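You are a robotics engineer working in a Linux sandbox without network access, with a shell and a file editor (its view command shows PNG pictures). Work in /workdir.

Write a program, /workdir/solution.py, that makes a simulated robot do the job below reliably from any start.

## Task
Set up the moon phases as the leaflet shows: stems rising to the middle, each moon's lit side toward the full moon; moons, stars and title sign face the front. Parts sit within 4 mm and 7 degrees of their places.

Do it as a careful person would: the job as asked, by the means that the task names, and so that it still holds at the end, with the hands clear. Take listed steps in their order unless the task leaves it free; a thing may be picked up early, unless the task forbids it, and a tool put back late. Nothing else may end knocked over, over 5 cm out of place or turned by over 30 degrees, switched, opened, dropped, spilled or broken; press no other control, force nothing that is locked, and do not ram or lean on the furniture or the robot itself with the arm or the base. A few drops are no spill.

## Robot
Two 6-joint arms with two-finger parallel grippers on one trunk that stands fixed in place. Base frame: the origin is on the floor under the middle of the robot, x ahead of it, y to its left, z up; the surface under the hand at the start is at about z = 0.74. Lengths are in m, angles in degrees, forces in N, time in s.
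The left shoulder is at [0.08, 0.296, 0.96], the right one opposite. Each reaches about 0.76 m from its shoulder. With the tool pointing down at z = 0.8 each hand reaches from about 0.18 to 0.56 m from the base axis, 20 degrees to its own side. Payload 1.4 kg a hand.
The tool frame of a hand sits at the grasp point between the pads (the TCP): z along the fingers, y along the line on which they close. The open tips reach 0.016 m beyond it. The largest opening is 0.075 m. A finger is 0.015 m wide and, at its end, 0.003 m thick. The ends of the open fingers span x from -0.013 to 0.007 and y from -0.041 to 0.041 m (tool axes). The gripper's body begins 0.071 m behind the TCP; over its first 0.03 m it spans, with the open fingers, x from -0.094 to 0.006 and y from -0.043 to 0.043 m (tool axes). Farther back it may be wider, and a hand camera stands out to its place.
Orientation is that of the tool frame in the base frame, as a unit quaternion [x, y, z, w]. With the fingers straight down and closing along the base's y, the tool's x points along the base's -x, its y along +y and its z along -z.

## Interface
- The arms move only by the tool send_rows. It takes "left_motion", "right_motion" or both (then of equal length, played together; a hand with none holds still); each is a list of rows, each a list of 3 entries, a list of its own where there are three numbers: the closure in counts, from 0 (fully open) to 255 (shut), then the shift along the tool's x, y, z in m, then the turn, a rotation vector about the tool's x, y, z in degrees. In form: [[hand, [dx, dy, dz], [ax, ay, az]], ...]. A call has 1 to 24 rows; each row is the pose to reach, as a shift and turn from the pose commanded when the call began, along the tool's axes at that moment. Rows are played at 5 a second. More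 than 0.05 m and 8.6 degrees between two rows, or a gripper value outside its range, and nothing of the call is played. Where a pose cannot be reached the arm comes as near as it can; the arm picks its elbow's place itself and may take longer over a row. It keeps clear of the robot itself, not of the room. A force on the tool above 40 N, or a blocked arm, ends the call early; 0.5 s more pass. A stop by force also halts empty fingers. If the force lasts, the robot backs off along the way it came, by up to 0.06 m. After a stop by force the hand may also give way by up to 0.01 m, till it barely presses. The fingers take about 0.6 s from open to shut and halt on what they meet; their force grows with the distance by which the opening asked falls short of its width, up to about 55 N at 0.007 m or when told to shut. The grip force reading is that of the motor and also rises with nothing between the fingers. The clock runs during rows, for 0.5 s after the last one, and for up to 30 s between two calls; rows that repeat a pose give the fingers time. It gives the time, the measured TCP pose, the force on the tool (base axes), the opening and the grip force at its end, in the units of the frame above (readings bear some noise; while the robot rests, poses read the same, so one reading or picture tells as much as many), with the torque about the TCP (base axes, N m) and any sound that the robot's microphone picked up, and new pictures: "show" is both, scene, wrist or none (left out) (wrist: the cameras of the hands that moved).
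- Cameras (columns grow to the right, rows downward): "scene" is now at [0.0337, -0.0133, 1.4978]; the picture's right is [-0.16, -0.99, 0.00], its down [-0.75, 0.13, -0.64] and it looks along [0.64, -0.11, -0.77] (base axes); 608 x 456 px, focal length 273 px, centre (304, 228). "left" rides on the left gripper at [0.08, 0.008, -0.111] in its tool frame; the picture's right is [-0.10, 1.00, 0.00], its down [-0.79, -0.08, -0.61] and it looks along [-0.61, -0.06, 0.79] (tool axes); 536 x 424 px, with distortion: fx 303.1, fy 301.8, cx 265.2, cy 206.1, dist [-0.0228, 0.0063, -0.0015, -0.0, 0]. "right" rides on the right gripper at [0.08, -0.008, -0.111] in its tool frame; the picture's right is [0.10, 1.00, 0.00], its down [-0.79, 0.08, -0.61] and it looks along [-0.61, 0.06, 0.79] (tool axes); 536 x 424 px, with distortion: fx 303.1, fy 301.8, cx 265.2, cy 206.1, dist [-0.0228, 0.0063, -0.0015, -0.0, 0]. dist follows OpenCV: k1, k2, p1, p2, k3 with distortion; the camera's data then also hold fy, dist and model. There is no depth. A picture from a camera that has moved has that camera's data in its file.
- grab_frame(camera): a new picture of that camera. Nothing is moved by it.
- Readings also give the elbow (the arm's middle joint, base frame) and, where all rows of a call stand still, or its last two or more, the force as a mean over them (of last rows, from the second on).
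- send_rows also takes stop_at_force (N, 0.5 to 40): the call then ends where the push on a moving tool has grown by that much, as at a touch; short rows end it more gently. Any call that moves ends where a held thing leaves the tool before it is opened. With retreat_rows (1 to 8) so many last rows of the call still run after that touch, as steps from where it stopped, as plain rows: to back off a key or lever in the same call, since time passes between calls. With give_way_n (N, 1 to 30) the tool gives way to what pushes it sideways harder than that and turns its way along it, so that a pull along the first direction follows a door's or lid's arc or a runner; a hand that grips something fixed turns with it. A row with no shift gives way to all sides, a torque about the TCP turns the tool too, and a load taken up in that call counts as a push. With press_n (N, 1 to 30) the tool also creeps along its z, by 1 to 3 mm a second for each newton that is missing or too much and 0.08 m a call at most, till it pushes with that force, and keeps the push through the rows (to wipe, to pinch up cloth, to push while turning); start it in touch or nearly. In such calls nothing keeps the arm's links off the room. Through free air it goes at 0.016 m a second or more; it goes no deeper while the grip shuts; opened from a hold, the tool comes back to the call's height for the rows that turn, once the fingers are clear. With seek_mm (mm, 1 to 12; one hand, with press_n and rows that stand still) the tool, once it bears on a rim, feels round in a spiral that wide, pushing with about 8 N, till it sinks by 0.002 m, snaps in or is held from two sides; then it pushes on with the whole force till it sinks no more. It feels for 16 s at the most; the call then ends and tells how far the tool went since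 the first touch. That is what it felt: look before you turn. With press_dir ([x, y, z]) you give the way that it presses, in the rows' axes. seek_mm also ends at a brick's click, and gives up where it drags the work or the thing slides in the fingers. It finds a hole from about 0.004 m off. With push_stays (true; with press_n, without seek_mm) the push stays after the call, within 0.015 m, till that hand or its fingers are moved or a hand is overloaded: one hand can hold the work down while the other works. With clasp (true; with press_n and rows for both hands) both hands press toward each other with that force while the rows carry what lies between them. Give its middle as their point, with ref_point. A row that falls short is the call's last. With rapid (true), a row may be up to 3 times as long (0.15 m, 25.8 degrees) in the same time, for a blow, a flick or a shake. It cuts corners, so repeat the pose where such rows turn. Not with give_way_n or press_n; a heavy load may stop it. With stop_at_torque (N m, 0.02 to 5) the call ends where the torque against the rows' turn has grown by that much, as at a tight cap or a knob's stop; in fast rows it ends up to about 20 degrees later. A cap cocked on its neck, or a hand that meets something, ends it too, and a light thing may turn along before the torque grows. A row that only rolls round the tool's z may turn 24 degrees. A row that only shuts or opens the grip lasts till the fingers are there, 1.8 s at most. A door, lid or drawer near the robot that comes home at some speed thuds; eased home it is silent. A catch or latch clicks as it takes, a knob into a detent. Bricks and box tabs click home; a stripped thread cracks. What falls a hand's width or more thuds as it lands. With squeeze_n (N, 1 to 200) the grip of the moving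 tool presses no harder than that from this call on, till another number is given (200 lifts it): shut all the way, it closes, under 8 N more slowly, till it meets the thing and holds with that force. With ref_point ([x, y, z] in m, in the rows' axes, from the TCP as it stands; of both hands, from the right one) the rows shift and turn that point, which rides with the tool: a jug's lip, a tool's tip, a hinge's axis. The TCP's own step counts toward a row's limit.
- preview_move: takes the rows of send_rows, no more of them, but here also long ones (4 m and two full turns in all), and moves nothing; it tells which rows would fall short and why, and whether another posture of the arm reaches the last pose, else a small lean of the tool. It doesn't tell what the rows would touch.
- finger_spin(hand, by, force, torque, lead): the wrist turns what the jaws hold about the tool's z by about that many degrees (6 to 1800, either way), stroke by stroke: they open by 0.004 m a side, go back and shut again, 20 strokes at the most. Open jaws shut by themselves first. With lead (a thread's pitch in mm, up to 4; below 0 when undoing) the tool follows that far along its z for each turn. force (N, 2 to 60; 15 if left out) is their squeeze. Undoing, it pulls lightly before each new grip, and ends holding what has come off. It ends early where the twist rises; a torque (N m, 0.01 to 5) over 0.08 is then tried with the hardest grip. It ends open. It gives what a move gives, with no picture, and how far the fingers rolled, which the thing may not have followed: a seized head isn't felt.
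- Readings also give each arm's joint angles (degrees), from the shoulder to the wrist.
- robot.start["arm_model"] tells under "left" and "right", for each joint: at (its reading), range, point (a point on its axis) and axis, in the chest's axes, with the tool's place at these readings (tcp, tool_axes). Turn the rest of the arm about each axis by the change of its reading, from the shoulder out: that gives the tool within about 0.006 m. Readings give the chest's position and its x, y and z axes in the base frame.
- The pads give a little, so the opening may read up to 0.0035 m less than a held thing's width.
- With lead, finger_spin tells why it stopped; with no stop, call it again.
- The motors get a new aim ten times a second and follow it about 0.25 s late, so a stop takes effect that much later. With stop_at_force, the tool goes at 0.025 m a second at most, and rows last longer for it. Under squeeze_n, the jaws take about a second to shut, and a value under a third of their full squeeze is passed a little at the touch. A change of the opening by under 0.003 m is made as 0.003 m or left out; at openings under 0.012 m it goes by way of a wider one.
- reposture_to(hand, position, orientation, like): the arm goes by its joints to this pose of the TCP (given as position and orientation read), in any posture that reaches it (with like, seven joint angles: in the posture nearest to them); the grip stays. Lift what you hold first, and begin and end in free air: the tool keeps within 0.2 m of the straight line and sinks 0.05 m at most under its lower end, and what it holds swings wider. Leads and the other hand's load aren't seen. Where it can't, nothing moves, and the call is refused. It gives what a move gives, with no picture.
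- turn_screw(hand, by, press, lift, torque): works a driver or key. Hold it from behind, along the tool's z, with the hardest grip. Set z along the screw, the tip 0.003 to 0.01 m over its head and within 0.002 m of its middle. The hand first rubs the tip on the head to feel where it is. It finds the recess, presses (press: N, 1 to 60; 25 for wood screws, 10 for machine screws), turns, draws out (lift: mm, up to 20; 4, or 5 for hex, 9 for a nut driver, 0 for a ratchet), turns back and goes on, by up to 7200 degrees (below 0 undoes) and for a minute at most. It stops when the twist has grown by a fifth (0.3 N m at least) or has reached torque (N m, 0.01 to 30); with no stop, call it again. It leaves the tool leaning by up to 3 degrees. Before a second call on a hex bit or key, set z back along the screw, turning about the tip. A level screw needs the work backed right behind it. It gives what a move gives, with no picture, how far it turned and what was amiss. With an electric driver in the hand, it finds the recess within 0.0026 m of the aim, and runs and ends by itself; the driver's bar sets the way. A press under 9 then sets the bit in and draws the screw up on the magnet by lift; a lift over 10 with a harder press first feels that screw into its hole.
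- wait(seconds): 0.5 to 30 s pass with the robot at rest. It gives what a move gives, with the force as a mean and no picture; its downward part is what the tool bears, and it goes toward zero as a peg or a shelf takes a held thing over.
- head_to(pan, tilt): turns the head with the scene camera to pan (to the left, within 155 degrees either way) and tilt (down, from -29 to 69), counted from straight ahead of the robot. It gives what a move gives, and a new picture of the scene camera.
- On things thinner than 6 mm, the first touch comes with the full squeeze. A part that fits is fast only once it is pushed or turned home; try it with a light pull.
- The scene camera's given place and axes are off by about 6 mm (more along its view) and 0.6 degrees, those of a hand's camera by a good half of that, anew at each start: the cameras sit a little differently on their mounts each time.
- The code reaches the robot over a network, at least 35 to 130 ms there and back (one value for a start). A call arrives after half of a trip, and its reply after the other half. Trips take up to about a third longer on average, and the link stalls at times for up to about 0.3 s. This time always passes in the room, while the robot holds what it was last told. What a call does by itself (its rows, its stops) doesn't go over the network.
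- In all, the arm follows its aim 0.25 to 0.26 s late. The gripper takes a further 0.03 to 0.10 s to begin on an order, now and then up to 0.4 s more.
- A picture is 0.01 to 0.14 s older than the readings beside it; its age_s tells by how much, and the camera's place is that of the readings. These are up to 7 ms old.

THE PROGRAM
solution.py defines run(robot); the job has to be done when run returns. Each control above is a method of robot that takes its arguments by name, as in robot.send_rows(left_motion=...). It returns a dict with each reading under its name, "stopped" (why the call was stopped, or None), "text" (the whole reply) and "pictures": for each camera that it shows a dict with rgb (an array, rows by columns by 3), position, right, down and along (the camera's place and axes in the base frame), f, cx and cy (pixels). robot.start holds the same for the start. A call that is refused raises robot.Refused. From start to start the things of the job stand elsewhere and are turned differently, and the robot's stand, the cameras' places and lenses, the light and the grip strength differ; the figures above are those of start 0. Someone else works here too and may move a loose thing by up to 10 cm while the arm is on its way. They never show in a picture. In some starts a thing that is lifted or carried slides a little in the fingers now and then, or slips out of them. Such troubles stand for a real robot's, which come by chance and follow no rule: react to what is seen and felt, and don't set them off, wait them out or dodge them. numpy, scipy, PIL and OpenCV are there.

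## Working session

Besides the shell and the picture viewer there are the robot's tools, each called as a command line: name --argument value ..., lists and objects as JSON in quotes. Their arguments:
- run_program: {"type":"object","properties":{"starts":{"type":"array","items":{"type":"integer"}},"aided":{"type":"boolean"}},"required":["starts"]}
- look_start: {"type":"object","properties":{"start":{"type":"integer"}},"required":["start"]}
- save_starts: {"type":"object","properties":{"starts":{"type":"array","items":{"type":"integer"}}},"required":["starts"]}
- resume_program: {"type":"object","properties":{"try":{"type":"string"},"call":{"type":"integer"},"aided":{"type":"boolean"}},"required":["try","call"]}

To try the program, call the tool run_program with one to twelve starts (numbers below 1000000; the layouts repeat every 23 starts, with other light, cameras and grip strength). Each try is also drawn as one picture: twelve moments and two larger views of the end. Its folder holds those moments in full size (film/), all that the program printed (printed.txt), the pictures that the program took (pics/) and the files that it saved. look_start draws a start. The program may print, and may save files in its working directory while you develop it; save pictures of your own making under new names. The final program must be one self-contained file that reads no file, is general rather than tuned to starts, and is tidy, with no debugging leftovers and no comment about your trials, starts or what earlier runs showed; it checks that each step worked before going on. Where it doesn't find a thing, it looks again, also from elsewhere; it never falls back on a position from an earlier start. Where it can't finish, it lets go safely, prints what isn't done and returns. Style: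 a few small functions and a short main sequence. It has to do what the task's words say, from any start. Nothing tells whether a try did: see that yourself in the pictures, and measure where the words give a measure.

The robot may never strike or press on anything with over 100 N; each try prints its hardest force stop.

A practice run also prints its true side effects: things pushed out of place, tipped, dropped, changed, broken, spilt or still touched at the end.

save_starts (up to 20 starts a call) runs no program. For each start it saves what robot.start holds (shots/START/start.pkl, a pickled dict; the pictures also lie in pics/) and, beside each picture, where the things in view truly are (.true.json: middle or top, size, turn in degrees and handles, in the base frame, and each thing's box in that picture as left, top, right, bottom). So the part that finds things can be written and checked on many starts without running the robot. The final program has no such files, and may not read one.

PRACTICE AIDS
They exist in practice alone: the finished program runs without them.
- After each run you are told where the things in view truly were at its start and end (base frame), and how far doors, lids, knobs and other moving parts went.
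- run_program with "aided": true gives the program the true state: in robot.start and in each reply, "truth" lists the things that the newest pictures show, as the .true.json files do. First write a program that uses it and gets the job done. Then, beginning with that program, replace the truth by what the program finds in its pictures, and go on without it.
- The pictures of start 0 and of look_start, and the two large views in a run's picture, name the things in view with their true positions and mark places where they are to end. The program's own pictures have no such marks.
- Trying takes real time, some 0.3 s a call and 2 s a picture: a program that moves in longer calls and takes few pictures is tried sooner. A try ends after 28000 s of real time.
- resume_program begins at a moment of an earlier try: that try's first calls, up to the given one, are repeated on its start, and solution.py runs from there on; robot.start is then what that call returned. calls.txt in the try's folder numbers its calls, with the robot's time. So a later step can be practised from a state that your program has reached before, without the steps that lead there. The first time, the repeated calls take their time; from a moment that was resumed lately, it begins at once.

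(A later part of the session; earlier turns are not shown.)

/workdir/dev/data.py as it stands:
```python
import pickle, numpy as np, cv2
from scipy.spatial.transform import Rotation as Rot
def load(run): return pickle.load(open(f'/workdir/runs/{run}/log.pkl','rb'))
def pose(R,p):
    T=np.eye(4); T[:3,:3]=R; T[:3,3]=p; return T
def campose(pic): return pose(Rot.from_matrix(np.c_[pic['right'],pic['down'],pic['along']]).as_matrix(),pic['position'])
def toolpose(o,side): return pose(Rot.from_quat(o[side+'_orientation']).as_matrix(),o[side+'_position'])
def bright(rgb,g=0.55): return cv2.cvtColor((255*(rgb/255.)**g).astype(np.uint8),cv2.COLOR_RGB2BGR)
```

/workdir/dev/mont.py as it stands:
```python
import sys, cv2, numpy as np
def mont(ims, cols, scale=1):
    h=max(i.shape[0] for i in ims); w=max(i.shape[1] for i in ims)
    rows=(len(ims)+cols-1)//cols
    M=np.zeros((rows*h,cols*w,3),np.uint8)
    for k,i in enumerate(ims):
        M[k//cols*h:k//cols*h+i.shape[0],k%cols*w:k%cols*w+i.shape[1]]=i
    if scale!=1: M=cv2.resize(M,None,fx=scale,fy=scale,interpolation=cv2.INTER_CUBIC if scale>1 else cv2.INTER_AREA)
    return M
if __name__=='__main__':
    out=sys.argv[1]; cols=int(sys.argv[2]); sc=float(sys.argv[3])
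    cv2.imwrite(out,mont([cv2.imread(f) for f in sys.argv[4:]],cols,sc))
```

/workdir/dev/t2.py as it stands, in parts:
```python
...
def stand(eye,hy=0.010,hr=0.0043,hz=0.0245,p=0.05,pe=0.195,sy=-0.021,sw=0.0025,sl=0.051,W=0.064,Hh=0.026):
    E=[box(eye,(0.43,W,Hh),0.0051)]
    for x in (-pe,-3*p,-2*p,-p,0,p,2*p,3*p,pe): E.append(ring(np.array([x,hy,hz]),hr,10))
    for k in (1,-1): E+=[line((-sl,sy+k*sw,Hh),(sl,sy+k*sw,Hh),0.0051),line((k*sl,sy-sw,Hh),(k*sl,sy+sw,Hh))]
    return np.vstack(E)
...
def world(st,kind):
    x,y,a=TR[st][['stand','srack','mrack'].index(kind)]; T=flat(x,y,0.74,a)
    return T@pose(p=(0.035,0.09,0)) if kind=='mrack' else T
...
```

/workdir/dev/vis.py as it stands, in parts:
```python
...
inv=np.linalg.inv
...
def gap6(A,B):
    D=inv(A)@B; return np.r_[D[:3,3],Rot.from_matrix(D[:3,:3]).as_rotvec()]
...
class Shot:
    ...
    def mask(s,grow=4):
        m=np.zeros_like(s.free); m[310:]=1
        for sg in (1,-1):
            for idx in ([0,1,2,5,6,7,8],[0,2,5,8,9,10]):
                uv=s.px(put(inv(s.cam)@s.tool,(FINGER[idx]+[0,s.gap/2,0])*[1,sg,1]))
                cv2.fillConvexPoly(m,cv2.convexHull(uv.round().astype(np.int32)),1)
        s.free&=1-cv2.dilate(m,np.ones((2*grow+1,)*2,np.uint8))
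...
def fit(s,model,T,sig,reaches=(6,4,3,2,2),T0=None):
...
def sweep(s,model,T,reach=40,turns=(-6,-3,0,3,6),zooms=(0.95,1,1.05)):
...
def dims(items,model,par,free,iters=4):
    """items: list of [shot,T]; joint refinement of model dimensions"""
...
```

run_program --starts '[1]' --aided true

```text
start 1: the program ran to its end; ended at 54 s after 42 calls; force stops 0; side effects: none; picture: runs/008_start1/film.png
truly, at the start (base frame, m): slate stand middle [0.524, 0.004, 0.753], turned -106.0 degrees; shortest stem middle [0.377, -0.344, 0.769], turned 106.0 degrees; crescent moon middle [0.504, 0.308, 0.783], turned -81.0 degrees; short stem middle [0.424, -0.273, 0.78], turned 106.0 degrees; half moon middle [0.614, 0.382, 0.783], turned 99.0 degrees; tall stem middle [0.517, -0.361, 0.791], turned 106.0 degrees; gibbous moon middle [0.434, 0.368, 0.783], turned -81.0 degrees; tallest stem middle [0.502, -0.308, 0.802], turned 106.0 degrees; full moon middle [0.552, 0.387, 0.783], turned -81.0 degrees; tall stem middle [0.455, -0.379, 0.791], turned 106.0 degrees; gibbous moon middle [0.565, 0.308, 0.783], turned 99.0 degrees; short stem middle [0.486, -0.255, 0.78], turned 106.0 degrees; half moon middle [0.447, 0.289, 0.783], turned 99.0 degrees; shortest stem middle [0.361, -0.292, 0.769], turned 106.0 degrees; crescent moon middle [0.491, 0.387, 0.783], turned -81.0 degrees; star pin middle [0.392, -0.397, 0.772], turned -74.0 degrees
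truly, at the end (base frame, m): slate stand middle [0.524, 0.004, 0.753], turned -106.0 degrees; half moon middle [0.614, 0.382, 0.783], turned 99.0 degrees; gibbous moon middle [0.434, 0.368, 0.783], turned -81.0 degrees; short stem middle [0.486, -0.255, 0.78], turned 106.0 degrees; half moon middle [0.447, 0.289, 0.783], turned 99.0 degrees; slotted block middle [0.33, -0.059, 0.747], turned -58.0 degrees; leaflet middle [0.773, -0.037, 0.873], turned -89.0 degrees; stem rack middle [0.442, -0.326, 0.749], turned -74.0 degrees; moon rack middle [0.528, 0.348, 0.752], turned -81.0 degrees
  -1.8] [-0.5, -1.1, 0.7]
step [0. 1. 0.] 1 [-0.1 -2.6 -1.7] [-1.2, -0.6, 0.2]
step [0. 1. 0.] -1 [-0.1 -1.5 -1.7] [-0.8, -0.4, -1.1]
step [0. 1. 0.] -1 [ 0.2 -1.  -1.7] [-1.3, -1.6, 0.0]
step [0. 1. 0.] -1 [ 0.5 -0.5 -1.7] [1.8, 1.3, -0.5]
step [0. 1. 0.] -1 [ 0.6  0.1 -1.5] [0.8, 0.9, 0.3]
step [0. 1. 0.] 3 [ 0.1 -1.6 -1.3] [0.3, 0.1, -0.1]
step [0. 1. 0.] -3 [ 0.4  0.3 -1.4] [1.9, 2.2, 0.2]
step [0. 0. 1.] 1 [ 0.4  0.1 -2.4] [1.8, -0.2, -0.2]
step [0. 0. 1.] 1 [ 0.4  0.  -3.1] [0.8, 0.2, -0.5]
step [0. 0. 1.] 1 [-0.1 -0.2 -3.4] [2.9, 0.9, 1.3]
step [0. 0. 1.] 1 [-0.3 -0.4 -4.4] [0.6, -0.2, -0.8]
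step [0. 0. 1.] -1 [-0.4 -0.2 -3.5] [-0.3, -0.2, -0.6]
step [0. 0. 1.] -1 [-0.4 -0.2 -2.5] [0.9, 0.0, -0.2]
step [0. 0. 1.] -1 [-0.5 -0.4 -1.9] [0.3, 0.1, 0.3]
step [0. 0. 1.] -1 [-0.5 -0.1 -0.9] [0.1, -0.1, 0.4]
step [0. 0. 1.] 3 [-0.9 -0.7 -3.6] [0.9, 0.7, -0.2]
step [0. 0. 1.] -3 [-0.2 -0.4 -1. ] [2.0, 2.2, 0.8]
[-0.3 -0.4 -1. ]
[-0.3 -0.5 -1.1]
[-0.3 -0.5 -1.1]
right t 48.7 cmd [ 0.42 -0.1   0.9 ] err mm [ 0.7 -1.4 -4.2] rot [-0.02  0.6   0.23] F [0.0, -0.6, -0.2] gap 0.0751 None
["right hand out of reach, approached as far as the arm can: row 10 (row 10: the arm can't take that pose from this posture; short by 0.011 m and 5.0 degrees)"]
right t 51.2 cmd [0.55 0.   0.85] err mm [-30.6 -24.9   9.3] rot [ -2.2    1.73 -20.62] F [-1.4, -0.5, -1.6] gap 0.0163 None
{'name': 'slate stand', 'centre': [0.524, 0.004, 0.753], 'size': [0.43, 0.064, 0.026], 'yaw': -106.0, 'tilt': 0, 'foot_top_z': [0.74, 0.766]}
{'name': 'star pin', 'centre': [0.439, -0.326, 0.772], 'size': [0.03, 0.008, 0.056], 'yaw': -74.0, 'tilt': 0, 'foot_top_z': [0.744, 0.8]}
{'name': 'title sign', 'centre': [0.33, -0.059, 0.76], 'size': [0.1, 0.004, 0.028], 'yaw': -58.0, 'tilt': 0, 'foot_top_z': [0.746, 0.774]}
{'name': 'stem rack', 'centre': [0.442, -0.326, 0.749], 'size': [0.15, 0.185, 0.018], 'yaw': -74.0, 'tilt': 0, 'foot_top_z': [0.74, 0.758]}
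{'name': 'slotted block', 'centre': [0.33, -0.059, 0.747], 'size': [0.12, 0.032, 0.014], 'yaw': -58.0, 'tilt': 0, 'foot_top_z': [0.74, 0.754]}
{'name': 'moon rack', 'centre': [0.528, 0.348, 0.752], 'size': [0.15, 0.22, 0.025], 'yaw': -81.0, 'tilt': 0, 'foot_top_z': [0.74, 0.765]}
{'name': 'glazing grid', 'centre': [0.56, 0.6, 0.746], 'size': [0.323, 0.202, 0.013], 'yaw': -180.0, 'tilt': 0, 'foot_top_z': [0.74, 0.753]}
{'name': 'leaflet', 'centre': [0.773, -0.037, 0.873], 'size': [0.42, 0.193, 0.265], 'yaw': -89.0, 'tilt': 0, 'foot_top_z': [0.74, 1.005]}
```

```bash
cd /workdir; grep step runs/008_start1/printed.txt | head -20; cat > dev/t3.py <<'E'
import sys,pickle; sys.path.insert(0,'/workdir/dev')
from t2 import *
import functools,inspect
I=pickle.load(open('/workdir/dev/I.pkl','rb'))
P=lambda f,**k:{**{a:b.default for a,b in list(inspect.signature(f).parameters.items())[1:]},**k}
par={'stand':P(stand),'srack':P(srack,l=0.15,w=0.185,h=0.018,cy=0.0025),'mrack':P(mrack,l=0.15,w=0.22)}
for k in ('srack','mrack'):
    m=lambda e:globals()[k](e,**par[k])
    for i in I[k]:
        s=i[0]; T=sweep(s,m,inv(s.cam)@world(i[2],k)); i[1],i[5],i[6],C=fit(s,m,T,[.02]*3+[.1]*3)
    print(k,np.round([i[5] for i in I[k]],2))
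par['stand']=dims(I['stand'],stand,par['stand'],['hy','hr','hz','p','pe','sy','sw','sl','W','Hh'])
par['srack']=dims(I['srack'],srack,par['srack'],['l','w','h','r','z','cy'])
par['mrack']=dims(I['mrack'],mrack,par['mrack'],['h','sr','cx','cy'])
pickle.dump((I,par),open('/workdir/dev/I2.pkl','wb'))
# small steps: true against read
prev=None; Sw=world(1,'stand'); m=lambda e:stand(e,**par['stand'])
for t,side,o in load('008_start1'):
    if t!='step': continue
    p=o['pictures'][side]; s=Shot(p,campose(p),toolpose(o,side),o[side+'_finger_gap']); s.mask()
    T=sweep(s,m,inv(s.cam)@Sw); T,q,n,C=fit(s,m,T,[.02]*3+[.1]*3)
    tool=Sw@inv(T)@inv(s.cam)@s.tool
    print(((tool[:3,3]-s.tool[:3,3])*1000).round(2),np.degrees(gap6(s.tool,tool)[3:]).round(2),round(q,2),end=' | ')
E
python3 dev/t3.py
```

```text
step [1. 0. 0.] 1 [-0.4  0.4  2.2] [-2.4, -1.1, 0.5]
step [1. 0. 0.] 1 [0.2 0.6 1.7] [-2.5, -0.7, 0.1]
step [1. 0. 0.] 1 [-0.4  0.9  1.4] [-2.6, -0.3, -0.1]
step [1. 0. 0.] 1 [-0.3  1.   1.9] [-2.2, -1.2, -0.4]
step [1. 0. 0.] -1 [1.  0.6 2.1] [-1.1, -0.7, -0.2]
step [1. 0. 0.] -1 [1.2 0.3 1.5] [1.4, 0.5, 0.5]
step [1. 0. 0.] -1 [2.2 0.3 1.5] [2.1, 0.8, 0.9]
step [1. 0. 0.] -1 [ 0.4 -0.6 -1.4] [1.4, 1.8, -0.4]
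step [1. 0. 0.] 3 [-0.9 -0.4  0. ] [-3.2, -0.9, 0.9]
step [1. 0. 0.] -3 [ 0.7 -0.6 -1.6] [-2.3, -0.8, 0.2]
step [0. 1. 0.] 1 [ 0.4 -0.9 -1.5] [0.7, 0.7, 0.0]
step [0. 1. 0.] 1 [ 0.2 -1.4 -1.5] [-1.5, 0.0, -1.0]
step [0. 1. 0.] 1 [ 0.1 -2.  -1.8] [-0.5, -1.1, 0.7]
step [0. 1. 0.] 1 [-0.1 -2.6 -1.7] [-1.2, -0.6, 0.2]
step [0. 1. 0.] -1 [-0.1 -1.5 -1.7] [-0.8, -0.4, -1.1]
step [0. 1. 0.] -1 [ 0.2 -1.  -1.7] [-1.3, -1.6, 0.0]
step [0. 1. 0.] -1 [ 0.5 -0.5 -1.7] [1.8, 1.3, -0.5]
step [0. 1. 0.] -1 [ 0.6  0.1 -1.5] [0.8, 0.9, 0.3]
step [0. 1. 0.] 3 [ 0.1 -1.6 -1.3] [0.3, 0.1, -0.1]
step [0. 1. 0.] -3 [ 0.4  0.3 -1.4] [1.9, 2.2, 0.2]
srack [0.72 0.71 0.66 0.65 0.73 0.54 0.78 0.83 0.81 0.79 0.82 0.84 0.77 0.66
 0.82 0.82 0.73 0.67 0.69 0.64 0.78 0.74 0.68 0.68 0.96 0.81 0.85 0.92
 0.66 0.8  0.74 0.82]
mrack [0.78 0.69 0.75 0.69 0.65 0.74 0.69 0.79 0.69 0.46 0.58 0.82 0.8  0.71
 0.83 0.77 0.71 0.81 0.76 0.8  0.72 0.81 0.81 0.85 0.47 0.48 0.74 0.74
 0.76 0.7  0.72 0.53]
{'hy': np.float64(10.0), 'hr': np.float64(4.3), 'hz': np.float64(24.5), 'p': np.float64(50.0), 'pe': np.float64(195.0), 'sy': np.float64(-21.0), 'sw': np.float64(2.5), 'sl': np.float64(51.0), 'W': np.float64(64.0), 'Hh': np.float64(26.0)}
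{'l': np.float64(150.01), 'w': np.float64(184.92), 'h': np.float64(17.06), 'a': 55.0, 'b': 65.0, 'r': np.float64(3.55), 'z': np.float64(2.33), 'cy': np.float64(2.49)}
{'l': 150.0, 'w': 220.0, 'h': np.float64(13.17), 'sr': np.float64(6.7), 'cx': np.float64(-0.02), 'cy': np.float64(0.12)}
[ -3.45 -10.01   0.9 ] [-1.17  1.54 -0.92] 0.45 | [ 2.64 -4.32 -2.95] [-1.98  2.18 -1.65] 0.87 | [ 2.53 -4.51 -3.19] [-1.94  2.03 -1.67] 0.91 | [ 2.36 -4.42 -3.25] [-2.03  1.95 -1.69] 0.9 | [ 2.68 -4.19 -3.35] [-1.96  2.1  -1.68] 0.92 | [ 2.38 -4.64 -3.18] [-2.    1.98 -1.69] 0.9 | [ 2.65 -4.49 -3.23] [-1.93  2.1  -1.65] 0.91 | [ 2.46 -5.02 -3.12] [-1.97  2.07 -1.65] 0.91 | [ 2.75 -4.63 -3.14] [-1.98  2.16 -1.61] 0.88 | [ 2.64 -4.26 -3.22] [-1.99  2.15 -1.66] 0.9 | [ 2.45 -4.59 -3.31] [-1.93  2.07 -1.64] 0.9 | [ 2.68 -5.17 -3.4 ] [-1.88  2.1  -1.57] 0.9 | [ 3.07 -5.72 -3.41] [-1.88  2.09 -1.52] 0.9 | [ 3.17 -6.09 -3.36] [-1.87  2.07 -1.49] 0.9 | [ 2.61 -8.4  -2.99] [-2.1   1.84 -1.48] 0.86 | [ 3.2  -6.5  -3.27] [-1.94  2.02 -1.47] 0.89 | [ 2.93 -6.04 -3.2 ] [-1.97  1.96 -1.52] 0.88 | [ 2.91 -5.2  -3.34] [-1.93  2.2  -1.54] 0.88 | [ 2.63 -5.08 -3.04] [-2.03  2.01 -1.59] 0.87 | [ 3.29 -6.11 -3.09] [-1.93  2.05 -1.49] 0.87 | [ 2.07 -5.79 -3.25] [-1.98  1.99 -1.6 ] 0.87 | [ 1.75 -6.15 -3.07] [-2.11  1.85 -1.62] 0.86 | [ 2.22 -4.87 -3.4 ] [-1.99  1.97 -1.62] 0.87 | [ 2.38 -4.91 -3.47] [-2.06  2.03 -1.62] 0.86 | [ 2.37 -4.77 -3.42] [-2.    2.06 -1.62] 0.85 | [ 2.61 -4.82 -3.41] [-1.93  2.15 -1.6 ] 0.87 | [ 2.55 -4.85 -3.5 ] [-1.95  2.14 -1.59] 0.87 | [ 1.96 -5.93 -2.96] [-2.11  1.87 -1.63] 0.86 | [ 2.3  -5.32 -3.12] [-2.01  1.92 -1.61] 0.85 | [ 2.46 -4.7  -3.47] [-1.96  2.17 -1.63] 0.87 | [ 2.64 -4.94 -3.21] [-1.96  2.15 -1.61] 0.88 | 
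```

```bash
cd /workdir; ls; ls dev runs; cat dev/vis.py; cat dev/base.py
```

```text
dev
pics
runs
shots
solution.py
start0
v
dev:
I.pkl
I2.pkl
base.py
data.py
fing.py
kin.py
mont.py
t1.py
t2.py
t3.py
truth.py
vis.py
vw.py

runs:
002_start1
004_start1
005_start1
006_start1
006_start10
006_start2
006_start4
008_start1
import numpy as np, cv2
from scipy.spatial.transform import Rotation as Rot
inv=np.linalg.inv
def pose(R=np.eye(3),p=(0,0,0)):
    T=np.eye(4); T[:3,:3]=R; T[:3,3]=p; return T
def rz(d): return Rot.from_euler('z',d,degrees=True).as_matrix()
def flat(x,y,z,yaw): return pose(rz(yaw),(x,y,z))
def put(T,X): return np.asarray(X)@T[:3,:3].T+T[:3,3]
def nudge(v): return pose(Rot.from_rotvec(v[3:]).as_matrix(),v[:3])
def gap6(A,B):
    D=inv(A)@B; return np.r_[D[:3,3],Rot.from_matrix(D[:3,:3]).as_rotvec()]
FINGER=np.array([(7,0,16),(-4,0,16),(-56,0,-40),(-94,0,-56),(-94,0,-71),(7,0,-71),(7,3,16),(-4,3,16),(7,9,-16),(7,25,-55),(7,25,-71),(-94,25,-71)])/1000
class Shot:
    def __init__(s,pic,cam,tool=None,gap=0):
        s.rgb=pic['rgb']; s.cam=cam; s.tool=tool; s.gap=gap
        s.f=np.array([pic['f'],pic.get('fy',pic['f'])]); s.c=np.array([pic['cx'],pic['cy']]); s.k=pic.get('dist',np.zeros(5))
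        s.log=np.log(cv2.GaussianBlur(s.rgb.astype(np.float32),(0,0),0.7)+12)
        s.free=np.ones(s.rgb.shape[:2],np.uint8); s.free[[0,1,-2,-1]]=0; s.free[:,[0,1,-2,-1]]=0
    def mask(s,grow=4):
        m=np.zeros_like(s.free); m[310:]=1
        for sg in (1,-1):
            for idx in ([0,1,2,5,6,7,8],[0,2,5,8,9,10]):
                uv=s.px(put(inv(s.cam)@s.tool,(FINGER[idx]+[0,s.gap/2,0])*[1,sg,1]))
                cv2.fillConvexPoly(m,cv2.convexHull(uv.round().astype(np.int32)),1)
        s.free&=1-cv2.dilate(m,np.ones((2*grow+1,)*2,np.uint8))
    def px(s,X):
        u=X[...,:2]/np.maximum(X[...,2:],0.01); r=np.minimum((u*u).sum(-1,keepdims=True),4)
        k=s.k; x,y=u[...,:1],u[...,1:]
        u=u*(1+k[0]*r+k[1]*r*r)+np.concatenate([2*k[2]*x*y+k[3]*(r+2*x*x),k[2]*(r+2*y*y)+2*k[3]*x*y],-1)
        return u*s.f+s.c
    def at(s,img,uv):
        uv=uv.astype(np.float32); sh=uv.shape[:-1]; uv=uv.reshape(sh[0],-1,2)
        return cv2.remap(img,uv,None,cv2.INTER_LINEAR).reshape(sh+img.shape[2:])
def line(a,b,step=0.003,trim=0.0015):
    a,b=np.array(a,float),np.array(b,float); L=np.linalg.norm(b-a); d=(b-a)/L
    t=np.linspace(trim,L-trim,max(2,int(L/step)))
    return np.c_[a+t[:,None]*d,np.tile(d,(len(t),1))]
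def ring(c,r,n=12,u=(1,0,0),v=(0,1,0)):
    a=np.arange(n)[:,None]*2*np.pi/n; u,v=np.array(u),np.array(v)
    return np.c_[c+r*(np.cos(a)*u+np.sin(a)*v),-np.sin(a)*u+np.cos(a)*v]
def box(eye,size,step=0.004):
    l,w,h=size[0]/2,size[1]/2,size[2]; C=np.array([(-l,-w),(l,-w),(l,w),(-l,w)]); E=[]
    seen=[eye[1]<-w,eye[0]>l,eye[1]>w,eye[0]<-l]
    for i in range(4):
        a,b=C[i],C[(i+1)%4]; E.append(line([*a,h],[*b,h],step))
        if seen[i]: E.append(line([*a,0],[*b,0],step))
        if seen[i] or seen[i-1]: E.append(line([*a,0],[*a,h],step))
    return np.vstack(E)
def normals(s,T,E):
    uv=s.px(put(T,E[:,:3])); t=s.px(put(T,E[:,:3]+1e-4*E[:,3:6]))-uv; t/=np.linalg.norm(t,axis=1)[:,None]+1e-12
    return uv,t,np.c_[-t[:,1],t[:,0]]
def measure(s,T,E,reach):
    uv,t,n=normals(s,T,E); o=np.arange(-reach-1.5,reach+1.6,0.5)
    pts=uv[:,None,None]+o[None,:,None,None]*n[:,None,None]+np.array([-1.5,0,1.5])[None,None,:,None]*t[:,None,None]
    prof=s.at(s.log,pts).mean(2); g=np.linalg.norm(prof[:,4:]-prof[:,:-4],axis=2)/2; o=o[2:-2]
    peak=(g[:,1:-1]>=g[:,:-2])&(g[:,1:-1]>g[:,2:])
    sc=peak*np.minimum(g[:,1:-1],0.25)*np.exp(-0.5*(o[1:-1]/reach)**2*2); i=sc.argmax(1)+1; k=np.arange(len(E))
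    a,b,c=g[k,i-1],g[k,i],g[k,i+1]; d=o[i]+0.25*(a-c)/np.minimum(a-2*b+c,-1e-9)
    vis=s.at(s.free,uv[:,None])[:,0]>0
    w=vis*(sc.max(1)>0)*np.clip((b-0.025)/0.06,0,1)
    return uv+np.clip(d,-reach-1,reach+1)[:,None]*n,n,w,vis
def fit(s,model,T,sig,reaches=(6,4,3,2,2),T0=None):
    T0=T if T0 is None else T0; W=np.diag(1/np.array(sig,float)**2)
    for reach in reaches:
        E=model(inv(T)[:3,3]); q,n,w,vis=measure(s,T,E,reach)
        for it in range(3):
            res=lambda M:((s.px(put(M,E[:,:3]))-q)*n).sum(1)
            r=res(T); J=np.stack([(res(T@nudge(e))-r)/1e-5 for e in np.eye(6)*1e-5],1)
            ww=w/(1+(r/(0.25*reach))**2)**2
            H=J.T@(J*ww[:,None])+W
            T=T@nudge(-np.linalg.solve(H,J.T@(ww*r)+W@gap6(T0,T)))
    good=(w*(np.abs(r)<1)).sum()
    return T,good/max(vis.sum(),1),int(vis.sum()),inv(H)
def sweep(s,model,T,reach=40,turns=(-6,-3,0,3,6),zooms=(0.95,1,1.05)):
    g=cv2.GaussianBlur(s.log,(0,0),1.0); gx,gy=cv2.Sobel(g,-1,1,0)/8,cv2.Sobel(g,-1,0,1)/8
    A=np.arange(8)*np.pi/8; G=np.stack([np.linalg.norm(gx*np.cos(a)+gy*np.sin(a),axis=2) for a in A])
    G=np.clip(G-np.roll(G,4,0)*0.7,0,0.07)/0.07-0.25; G=np.stack([cv2.dilate(x,np.ones((3,3))) for x in G])*s.free
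    G=np.pad(G,((0,0),(2*reach,)*2,(2*reach,)*2)); best=(-1e9,)
    E=model(inv(T)[:3,3]); h,w=s.free.shape
    for a in turns:
        for z in zooms:
            M=pose(rz(a))@T; M[:3,3]/=z
            uv,t,n=normals(s,M,E); b=np.round(np.arctan2(n[:,1],n[:,0])/(np.pi/8)).astype(int)%8; uv=uv.round().astype(int)+reach
            ok=(uv>=0).all(1)&(uv<[w+2*reach,h+2*reach]).all(1)
            S=sum(G[k,v:v+2*reach+1,u:u+2*reach+1] for k,(u,v) in zip(b[ok],uv[ok]))
            if ok.any() and S.max()>best[0]: best=(S.max(),M,np.array(np.unravel_index(S.argmax(),S.shape))[::-1]-reach,E[ok])
    _,M,d,E=best; M=M.copy(); M[:2,3]+=d/s.f*np.median(put(M,E[:,:3])[:,2])
    return M
def draw(s,T,E,im=None,z=2,col=(0,255,0)):
    if im is None:
        im=cv2.cvtColor((255*(s.rgb/255.)**0.6).astype(np.uint8),cv2.COLOR_RGB2BGR); im[s.free==0]//=2
        im=cv2.resize(im,None,fx=z,fy=z,interpolation=cv2.INTER_CUBIC)
    for u in s.px(put(T,E[:,:3])):
        if abs(u).max()<2000: cv2.circle(im,tuple(((u+0.5)*z*16-8).astype(int)),12,col,-1,cv2.LINE_AA,4)
    return im
def rod(eye,foot,r,z0,z1,step=0.003,cap=True):
    v=np.r_[eye[:2]-np.array(foot),0]; d=np.linalg.norm(v); v/=d; u=np.array([-v[1],v[0],0]); k=min(r/d,1); c=np.r_[foot,0]
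    E=[line(c+r*(k*v+sg*np.sqrt(1-k*k)*u)+[0,0,z0],c+r*(k*v+sg*np.sqrt(1-k*k)*u)+[0,0,z1],step) for sg in (1,-1)]
    if cap: E.append(ring(c+[0,0,z1],r,12,-v,u)[[11,0,1]])
    return np.vstack(E)
def dims(items,model,par,free,iters=4):
    """items: list of [shot,T]; joint refinement of model dimensions"""
    par=dict(par)
    for it in range(iters):
        H=np.eye(len(free))*1e2; g=np.zeros(len(free))
        for it_ in items:
            s,T=it_[:2]; T,q,n,C=fit(s,lambda e:model(e,**par),T,[.02]*3+[.1]*3,reaches=(3,2)); it_[1]=T
            if q<0.6: continue
            eye=inv(T)[:3,3]; E=model(eye,**par); q,n,w,vis=measure(s,T,E,3 if it<2 else 2)
            res=lambda M,E:((s.px(put(M,E[:,:3]))-q)*n).sum(1)
            r=res(T,E); A=np.stack([(res(T@nudge(e),E)-r)/1e-6 for e in np.eye(6)*1e-6],1)
            try: B=np.stack([(res(T,model(eye,**{**par,k:par[k]+1e-8}))-r)/1e-8 for k in free],1)
            except ValueError: continue
            w=w/(1+(r/0.8)**2)**2; P=inv(A.T@(A*w[:,None])+np.eye(6)*100); AB=A.T@(B*w[:,None])
            H+=B.T@(B*w[:,None])-AB.T@P@AB; g+=B.T@(w*r)-AB.T@P@(A.T@(w*r))
        for k,d in zip(free,-np.linalg.solve(H,g)): par[k]+=d
    print({k:round(v*1000,2) for k,v in par.items()})
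    return par
import numpy as np, pickle, json
from scipy.spatial.transform import Rotation as Rot
DOWN=np.diag([-1.,1,-1])
def Rz(d): return Rot.from_euler('z',d,degrees=True).as_matrix()
def Ry(d): return Rot.from_euler('y',d,degrees=True).as_matrix()
def Rx(d): return Rot.from_euler('x',d,degrees=True).as_matrix()
class Arm:
    def __init__(s,robot,side):
        s.r=robot; s.side=side; st=robot.start
        s.p=np.array(st[side+'_position']); s.R=Rot.from_quat(st[side+'_orientation']).as_matrix(); s.g=0
    def go(s,p=None,R=None,g=None,step=0.04,turn=8,hold=1,verbose=True,**kw):
        p=s.p if p is None else np.array(p,float); R=s.R if R is None else R; g=s.g if g is None else g
        d=s.R.T@(p-s.p); w=Rot.from_matrix(s.R.T@R).as_rotvec(degrees=True)
        n=int(max(1,np.ceil(np.linalg.norm(d)/step),np.ceil(np.linalg.norm(w)/turn)))
        if n+hold>24:
            s.go(s.p+s.R@d/2,s.R@Rot.from_rotvec(w/2,degrees=True).as_matrix(),g,step,turn,0,verbose)
            return s.go(p,R,g,step,turn,hold,verbose,**kw)
        rows=[[g,list(d*k/n),list(w*k/n)] for k in range(1,n+1)]; rows+=[rows[-1]]*hold
        o=s.r.send_rows(**{s.side+'_motion':rows},**kw)
        s.p,s.R,s.g=p,R,g
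        s.o=o
        mp=np.array(o[s.side+'_position']); mR=Rot.from_quat(o[s.side+'_orientation']).as_matrix()
        s.mp,s.mR=mp,mR
        if o['stopped'] or 'out of reach' in o['text']:
            print([l for l in o['text'].split('\n') if 'reach' in l or 'stop' in l]); s.p,s.R=mp,mR
        if verbose: print(s.side,'t',o['clock'],'cmd',p.round(4),'err mm',((mp-p)*1000).round(1),'rot',Rot.from_matrix(mR@R.T).as_rotvec(degrees=True).round(2),'F',o[s.side+'_ft_force'],'gap',o[s.side+'_finger_gap'],o['stopped'])
        return o

def T(yaw,tilt): return Rz(yaw)@DOWN@Ry(-tilt)
```

```bash
cd /workdir; cat dev/t2.py dev/t3.py dev/data.py dev/truth.py dev/kin.py dev/fing.py dev/vw.py; cat solution.py
```

```text
import sys,pickle; sys.path.insert(0,'/workdir/dev')
from data import load,campose,toolpose
from vis import *
from mont import mont
def stand(eye,hy=0.010,hr=0.0043,hz=0.0245,p=0.05,pe=0.195,sy=-0.021,sw=0.0025,sl=0.051,W=0.064,Hh=0.026):
    E=[box(eye,(0.43,W,Hh),0.0051)]
    for x in (-pe,-3*p,-2*p,-p,0,p,2*p,3*p,pe): E.append(ring(np.array([x,hy,hz]),hr,10))
    for k in (1,-1): E+=[line((-sl,sy+k*sw,Hh),(sl,sy+k*sw,Hh),0.0051),line((k*sl,sy-sw,Hh),(k*sl,sy+sw,Hh))]
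    return np.vstack(E)
ST=[(-1,-1,.05),(0,-1,.05),(-1,0,.072),(1,0,.094),(-1,1,.072),(0,1,.116),(1,1,.094)]
def srack(eye,l=0.15,w=0.17,h=0.016,a=0.055,b=0.065,r=0.004,z=0.004,cy=0):
    E=[box(eye-[0,cy,0],(l,w,h),0.0051)+[0,cy,0,0,0,0]]
    for i,j,L in ST: E.append(rod(eye,(i*a,j*b),r,0.02,z+L,0.0041))
    return np.vstack(E)
def mrack(eye,l=0.13,w=0.22,h=0.014,sr=0.007,cx=0,cy=0):
    E=[box(eye-[cx,cy,0],(l,w,h),0.0051)+[cx,cy,0,0,0,0]]
    for x,y in ((-.035,-.09),(.045,-.09),(-.035,.03),(.045,.03),(-.02,.09)): E.append(rod(eye,(x,y),sr,0.014,0.027,0.003,False))
    return np.vstack(E)
TR={1:((0.524,0.004,-106),(0.4395,-0.326,-74),(0.434,0.368,-81)),2:((0.472,-0.044,-90),(0.441,-0.38,-85),(0.359,0.329,-98)),4:((0.475,0.069,-88),(0.5535,-0.25,-95),(0.406,0.433,-82)),10:((0.492,-0.054,-95),(0.45,-0.41,-69),(0.4,0.303,-75))}
def world(st,kind):
    x,y,a=TR[st][['stand','srack','mrack'].index(kind)]; T=flat(x,y,0.74,a)
    return T@pose(p=(0.035,0.09,0)) if kind=='mrack' else T
if __name__=='__main__':
  I={'stand':[],'srack':[],'mrack':[]}
  for st in TR:
    for t,side,o in load(f'006_start{st}'):
        if t not in('stand','tray'): continue
        k='stand' if t=='stand' else 'srack' if side=='right' else 'mrack'
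        p=o['pictures'][side]; s=Shot(p,campose(p),toolpose(o,side),o[side+'_finger_gap']); s.mask()
        m=globals()[k]; T=sweep(s,m,inv(s.cam)@world(st,k)); T,q,n,C=fit(s,m,T,[.02]*3+[.1]*3)
        I[k].append([s,T,st,side,o[side+'_joint angles'],q,n])
  for k in I: print(k,[round(i[5],2) for i in I[k]])
  pickle.dump(I,open('/workdir/dev/I.pkl','wb'))
  cv2.imwrite('/workdir/v/a.png',mont([draw(i[0],i[1],globals()[k](inv(i[1])[:3,3]),z=1)[:310] for k in ('srack','mrack') for i in I[k][::4]],4,0.9))
import sys,pickle; sys.path.insert(0,'/workdir/dev')
from t2 import *
import functools,inspect
I=pickle.load(open('/workdir/dev/I.pkl','rb'))
P=lambda f,**k:{**{a:b.default for a,b in list(inspect.signature(f).parameters.items())[1:]},**k}
par={'stand':P(stand),'srack':P(srack,l=0.15,w=0.185,h=0.018,cy=0.0025),'mrack':P(mrack,l=0.15,w=0.22)}
for k in ('srack','mrack'):
    m=lambda e:globals()[k](e,**par[k])
    for i in I[k]:
        s=i[0]; T=sweep(s,m,inv(s.cam)@world(i[2],k)); i[1],i[5],i[6],C=fit(s,m,T,[.02]*3+[.1]*3)
    print(k,np.round([i[5] for i in I[k]],2))
par['stand']=dims(I['stand'],stand,par['stand'],['hy','hr','hz','p','pe','sy','sw','sl','W','Hh'])
par['srack']=dims(I['srack'],srack,par['srack'],['l','w','h','r','z','cy'])
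par['mrack']=dims(I['mrack'],mrack,par['mrack'],['h','sr','cx','cy'])
pickle.dump((I,par),open('/workdir/dev/I2.pkl','wb'))
# small steps: true against read
prev=None; Sw=world(1,'stand'); m=lambda e:stand(e,**par['stand'])
for t,side,o in load('008_start1'):
    if t!='step': continue
    p=o['pictures'][side]; s=Shot(p,campose(p),toolpose(o,side),o[side+'_finger_gap']); s.mask()
    T=sweep(s,m,inv(s.cam)@Sw); T,q,n,C=fit(s,m,T,[.02]*3+[.1]*3)
    tool=Sw@inv(T)@inv(s.cam)@s.tool
    print(((tool[:3,3]-s.tool[:3,3])*1000).round(2),np.degrees(gap6(s.tool,tool)[3:]).round(2),round(q,2),end=' | ')
import pickle, numpy as np, cv2
from scipy.spatial.transform import Rotation as Rot
def load(run): return pickle.load(open(f'/workdir/runs/{run}/log.pkl','rb'))
def pose(R,p):
    T=np.eye(4); T[:3,:3]=R; T[:3,3]=p; return T
def campose(pic): return pose(Rot.from_matrix(np.c_[pic['right'],pic['down'],pic['along']]).as_matrix(),pic['position'])
def toolpose(o,side): return pose(Rot.from_quat(o[side+'_orientation']).as_matrix(),o[side+'_position'])
def bright(rgb,g=0.55): return cv2.cvtColor((255*(rgb/255.)**g).astype(np.uint8),cv2.COLOR_RGB2BGR)
import json,numpy as np
def things(s):
    T={}
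    for c in ['scene','left','right']:
        for t in json.load(open(f'/workdir/shots/{s}/pics/000_{c}.true.json'))['things']: T[(t['name'],tuple(t['centre']))]=t
    return list(T.values())
import numpy as np, pickle
from scipy.spatial.transform import Rotation as Rot
DOWN=np.diag([-1.,1,-1])
def rot(ax,a):
    x,y,z=ax; K=np.array([[0,-z,y],[z,0,-x],[-y,x,0]])
    return np.eye(3)+np.sin(a)*K+(1-np.cos(a))*K@K
def Rz(d): return rot((0,0,1),np.radians(d))
def Ry(d): return rot((0,1,0),np.radians(d))
def Rx(d): return rot((1,0,0),np.radians(d))
class Kin:
    def __init__(s,st,side):
        m=st['arm_model'][side]; k=[0,1,3,4,5,6]; c=np.array(st['chest position'])
        s.q0=np.radians(np.array(m['at'])[k]); s.lim=np.radians(np.array(m['range'])[k])
        s.pt=np.array(m['point'])[k]+c; s.ax=np.array(m['axis'])[k]; s.ax/=np.linalg.norm(s.ax,axis=1)[:,None]
        s.p0=np.array(m['tcp'])+c; s.R0=Rot.from_matrix(np.array(m['tool_axes']).T).as_matrix()
    def fk(s,q):
        R=np.eye(3); t=np.zeros(3); A=[];P=[]
        for i in range(6):
            A.append(R@s.ax[i]); P.append(R@s.pt[i]+t)
            Ri=rot(s.ax[i],q[i]-s.q0[i]); t=t+R@(s.pt[i]-Ri@s.pt[i]); R=R@Ri
        return R@s.p0+t,R@s.R0,np.array(A),np.array(P)
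    def ik(s,p,R,q=None):
        q=s.q0.copy() if q is None else q.copy()
        for it in range(60):
            pc,Rc,A,P=s.fk(q)
            e=np.r_[p-pc,0.2*Rot.from_matrix(R@Rc.T).as_rotvec()]
            if np.linalg.norm(e)<1e-4: return q,True
            J=np.vstack([np.cross(A,pc-P).T,0.2*A.T])
            d=J.T@np.linalg.solve(J@J.T+1e-4*np.eye(6),e); d*=min(1,0.4/np.abs(d).max())
            q=np.clip(q+d,s.lim[:,0],s.lim[:,1])
        return q,False
import sys; sys.path.insert(0,'/workdir/dev')
from data import *
from scipy.optimize import least_squares
from scipy.ndimage import map_coordinates
K=np.array([[303.1,0,265.2],[0,301.8,206.1],[0,0,1]]); D=np.array([-0.0228,0.0063,-0.0015,0,0])
def nominal(sg):
    R=Rot.from_matrix(np.array([[-0.0975*sg,-0.7867,-0.6095],[0.9952,-0.0773*sg,-0.0595*sg],[0,-0.6124,0.7905]])).as_matrix()
    return pose(R,[0.080,0.008*sg,-0.111])
def proj(T,X):
    Xc=(X-T[:3,3])@T[:3,:3]
    return cv2.projectPoints(Xc.reshape(-1,3),np.zeros(3),np.zeros(3),K,D)[0][:,0]
def tri(obs,s):
    T=nominal(-1)
    f=lambda X:np.concatenate([proj(T,X[None]+[0,s*g/2,0])[0]-uv for g,uv in obs])
    r=least_squares(f,[0,0,0.]); return (r.x*1000).round(1),np.abs(r.fun).max().round(1)
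if __name__=='__main__':
    def P(a,b): return [(0.075,np.array([a[0]/1.8,a[1]/1.8+130])),(0.025,np.array([b[0]/1.8,(b[1]-529)/1.8+130]))]
    for n,a,b,s in [('A tip',(335,63),(433,599),-1),('A tip far',(342,98),(437,635),-1),('A knee',(272,150),(388,680),-1),('A shoulder',(112,260),(262,800),-1),('A base outer',(35,373),(222,915),-1),('A groove near',(229,284),(389,823),-1),
      ('B tip',(632,89),(541,610),1),('B tip far',(617,122),(527,645),1),('B knee',(685,158),(580,682),1),('B shoulder',(860,317),(718,842),1),('B base outer',(889,363),(736,886),1),('B base inner',(768,356),(611,881),1),('B groove near',(742,315),(596,838),1)]:
        print(n,*tri(P(a,b),s))
import cv2,sys
sys.path.insert(0,'/workdir/dev')
from mont import mont
d=sys.argv[1]; cols=int(sys.argv[2]); sc=float(sys.argv[3])
ims=[]
for n in sys.argv[4:]:
    i=cv2.imread(f'{d}/pics/{n}.png')
    if 'scene' not in n: i=cv2.rotate(i,cv2.ROTATE_180)
    cv2.putText(i,n,(3,12),0,0.4,(0,255,255),1)
    ims.append(i)
cv2.imwrite('/workdir/v/a.png',mont(ims,cols,sc))
import numpy as np, pickle, json
from scipy.spatial.transform import Rotation as Rot
DOWN=np.diag([-1.,1,-1])
def Rz(d): return Rot.from_euler('z',d,degrees=True).as_matrix()
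def Ry(d): return Rot.from_euler('y',d,degrees=True).as_matrix()
def Rx(d): return Rot.from_euler('x',d,degrees=True).as_matrix()
class Arm:
    def __init__(s,robot,side):
        s.r=robot; s.side=side; st=robot.start
        s.p=np.array(st[side+'_position']); s.R=Rot.from_quat(st[side+'_orientation']).as_matrix(); s.g=0
    def go(s,p=None,R=None,g=None,step=0.04,turn=8,hold=1,verbose=True,**kw):
        p=s.p if p is None else np.array(p,float); R=s.R if R is None else R; g=s.g if g is None else g
        d=s.R.T@(p-s.p); w=Rot.from_matrix(s.R.T@R).as_rotvec(degrees=True)
        n=int(max(1,np.ceil(np.linalg.norm(d)/step),np.ceil(np.linalg.norm(w)/turn)))
        if n+hold>24:
            s.go(s.p+s.R@d/2,s.R@Rot.from_rotvec(w/2,degrees=True).as_matrix(),g,step,turn,0,verbose)
            return s.go(p,R,g,step,turn,hold,verbose,**kw)
        rows=[[g,list(d*k/n),list(w*k/n)] for k in range(1,n+1)]; rows+=[rows[-1]]*hold
        o=s.r.send_rows(**{s.side+'_motion':rows},**kw)
        s.p,s.R,s.g=p,R,g
        s.o=o
        mp=np.array(o[s.side+'_position']); mR=Rot.from_quat(o[s.side+'_orientation']).as_matrix()
        s.mp,s.mR=mp,mR
        if o['stopped'] or 'out of reach' in o['text']:
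            print([l for l in o['text'].split('\n') if 'reach' in l or 'stop' in l]); s.p,s.R=mp,mR
        if verbose: print(s.side,'t',o['clock'],'cmd',p.round(4),'err mm',((mp-p)*1000).round(1),'rot',Rot.from_matrix(mR@R.T).as_rotvec(degrees=True).round(2),'F',o[s.side+'_ft_force'],'gap',o[s.side+'_finger_gap'],o['stopped'])
        return o

def T(yaw,tilt): return Rz(yaw)@DOWN@Ry(-tilt)
def run(robot):
    log=[]; seen={}
    def note(o):
        for t in o.get('truth',[]): seen[t['name']]=t
    def snap(a,tag,**kw):
        o=a.go(verbose=False,show='wrist',**kw); log.append((tag,a.side,o)); note(o)
    robot.head_to(pan=150,tilt=0)
    L=Arm(robot,'left'); R=Arm(robot,'right')
    snap(L,'x',p=[0.2,0.5,0.95],R=T(80,0))
    snap(R,'x',p=[0.36,-0.34,0.93],R=T(0,0))
    snap(R,'x',p=[0.33,-0.08,0.88],R=T(0,0))
    snap(L,'x',p=[0.45,0.34,0.9],R=T(0,0))
    p=np.array([0.5,-0.1,0.81]); snap(R,'step',p=p,R=T(25,20))
    for ax in np.eye(3):
        for d in (1,1,1,1,-1,-1,-1,-1,3,-3):
            p=p+ax*d/1000; snap(R,'step',p=p)
            print('step',ax,d,((R.mp-p)*1000).round(1),R.o['right_ft_force'])
    for k in range(3):
        o=robot.wait(seconds=1); print(((np.array(o['right_position'])-p)*1000).round(1))
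    R.go([0.42,-0.1,0.9],T(0,10))
    R.go([0.55,0.0,0.85],T(90,20),g=200)
    snap(L,'side',p=[0.40,0.06,0.84],R=T(-10,35))
    for k,v in seen.items():
        if 'moon' not in k and 'stem' not in k or 'rack' in k: print({a:b for a,b in v.items() if a!='box'})
    pickle.dump(log,open('log.pkl','wb'))
```

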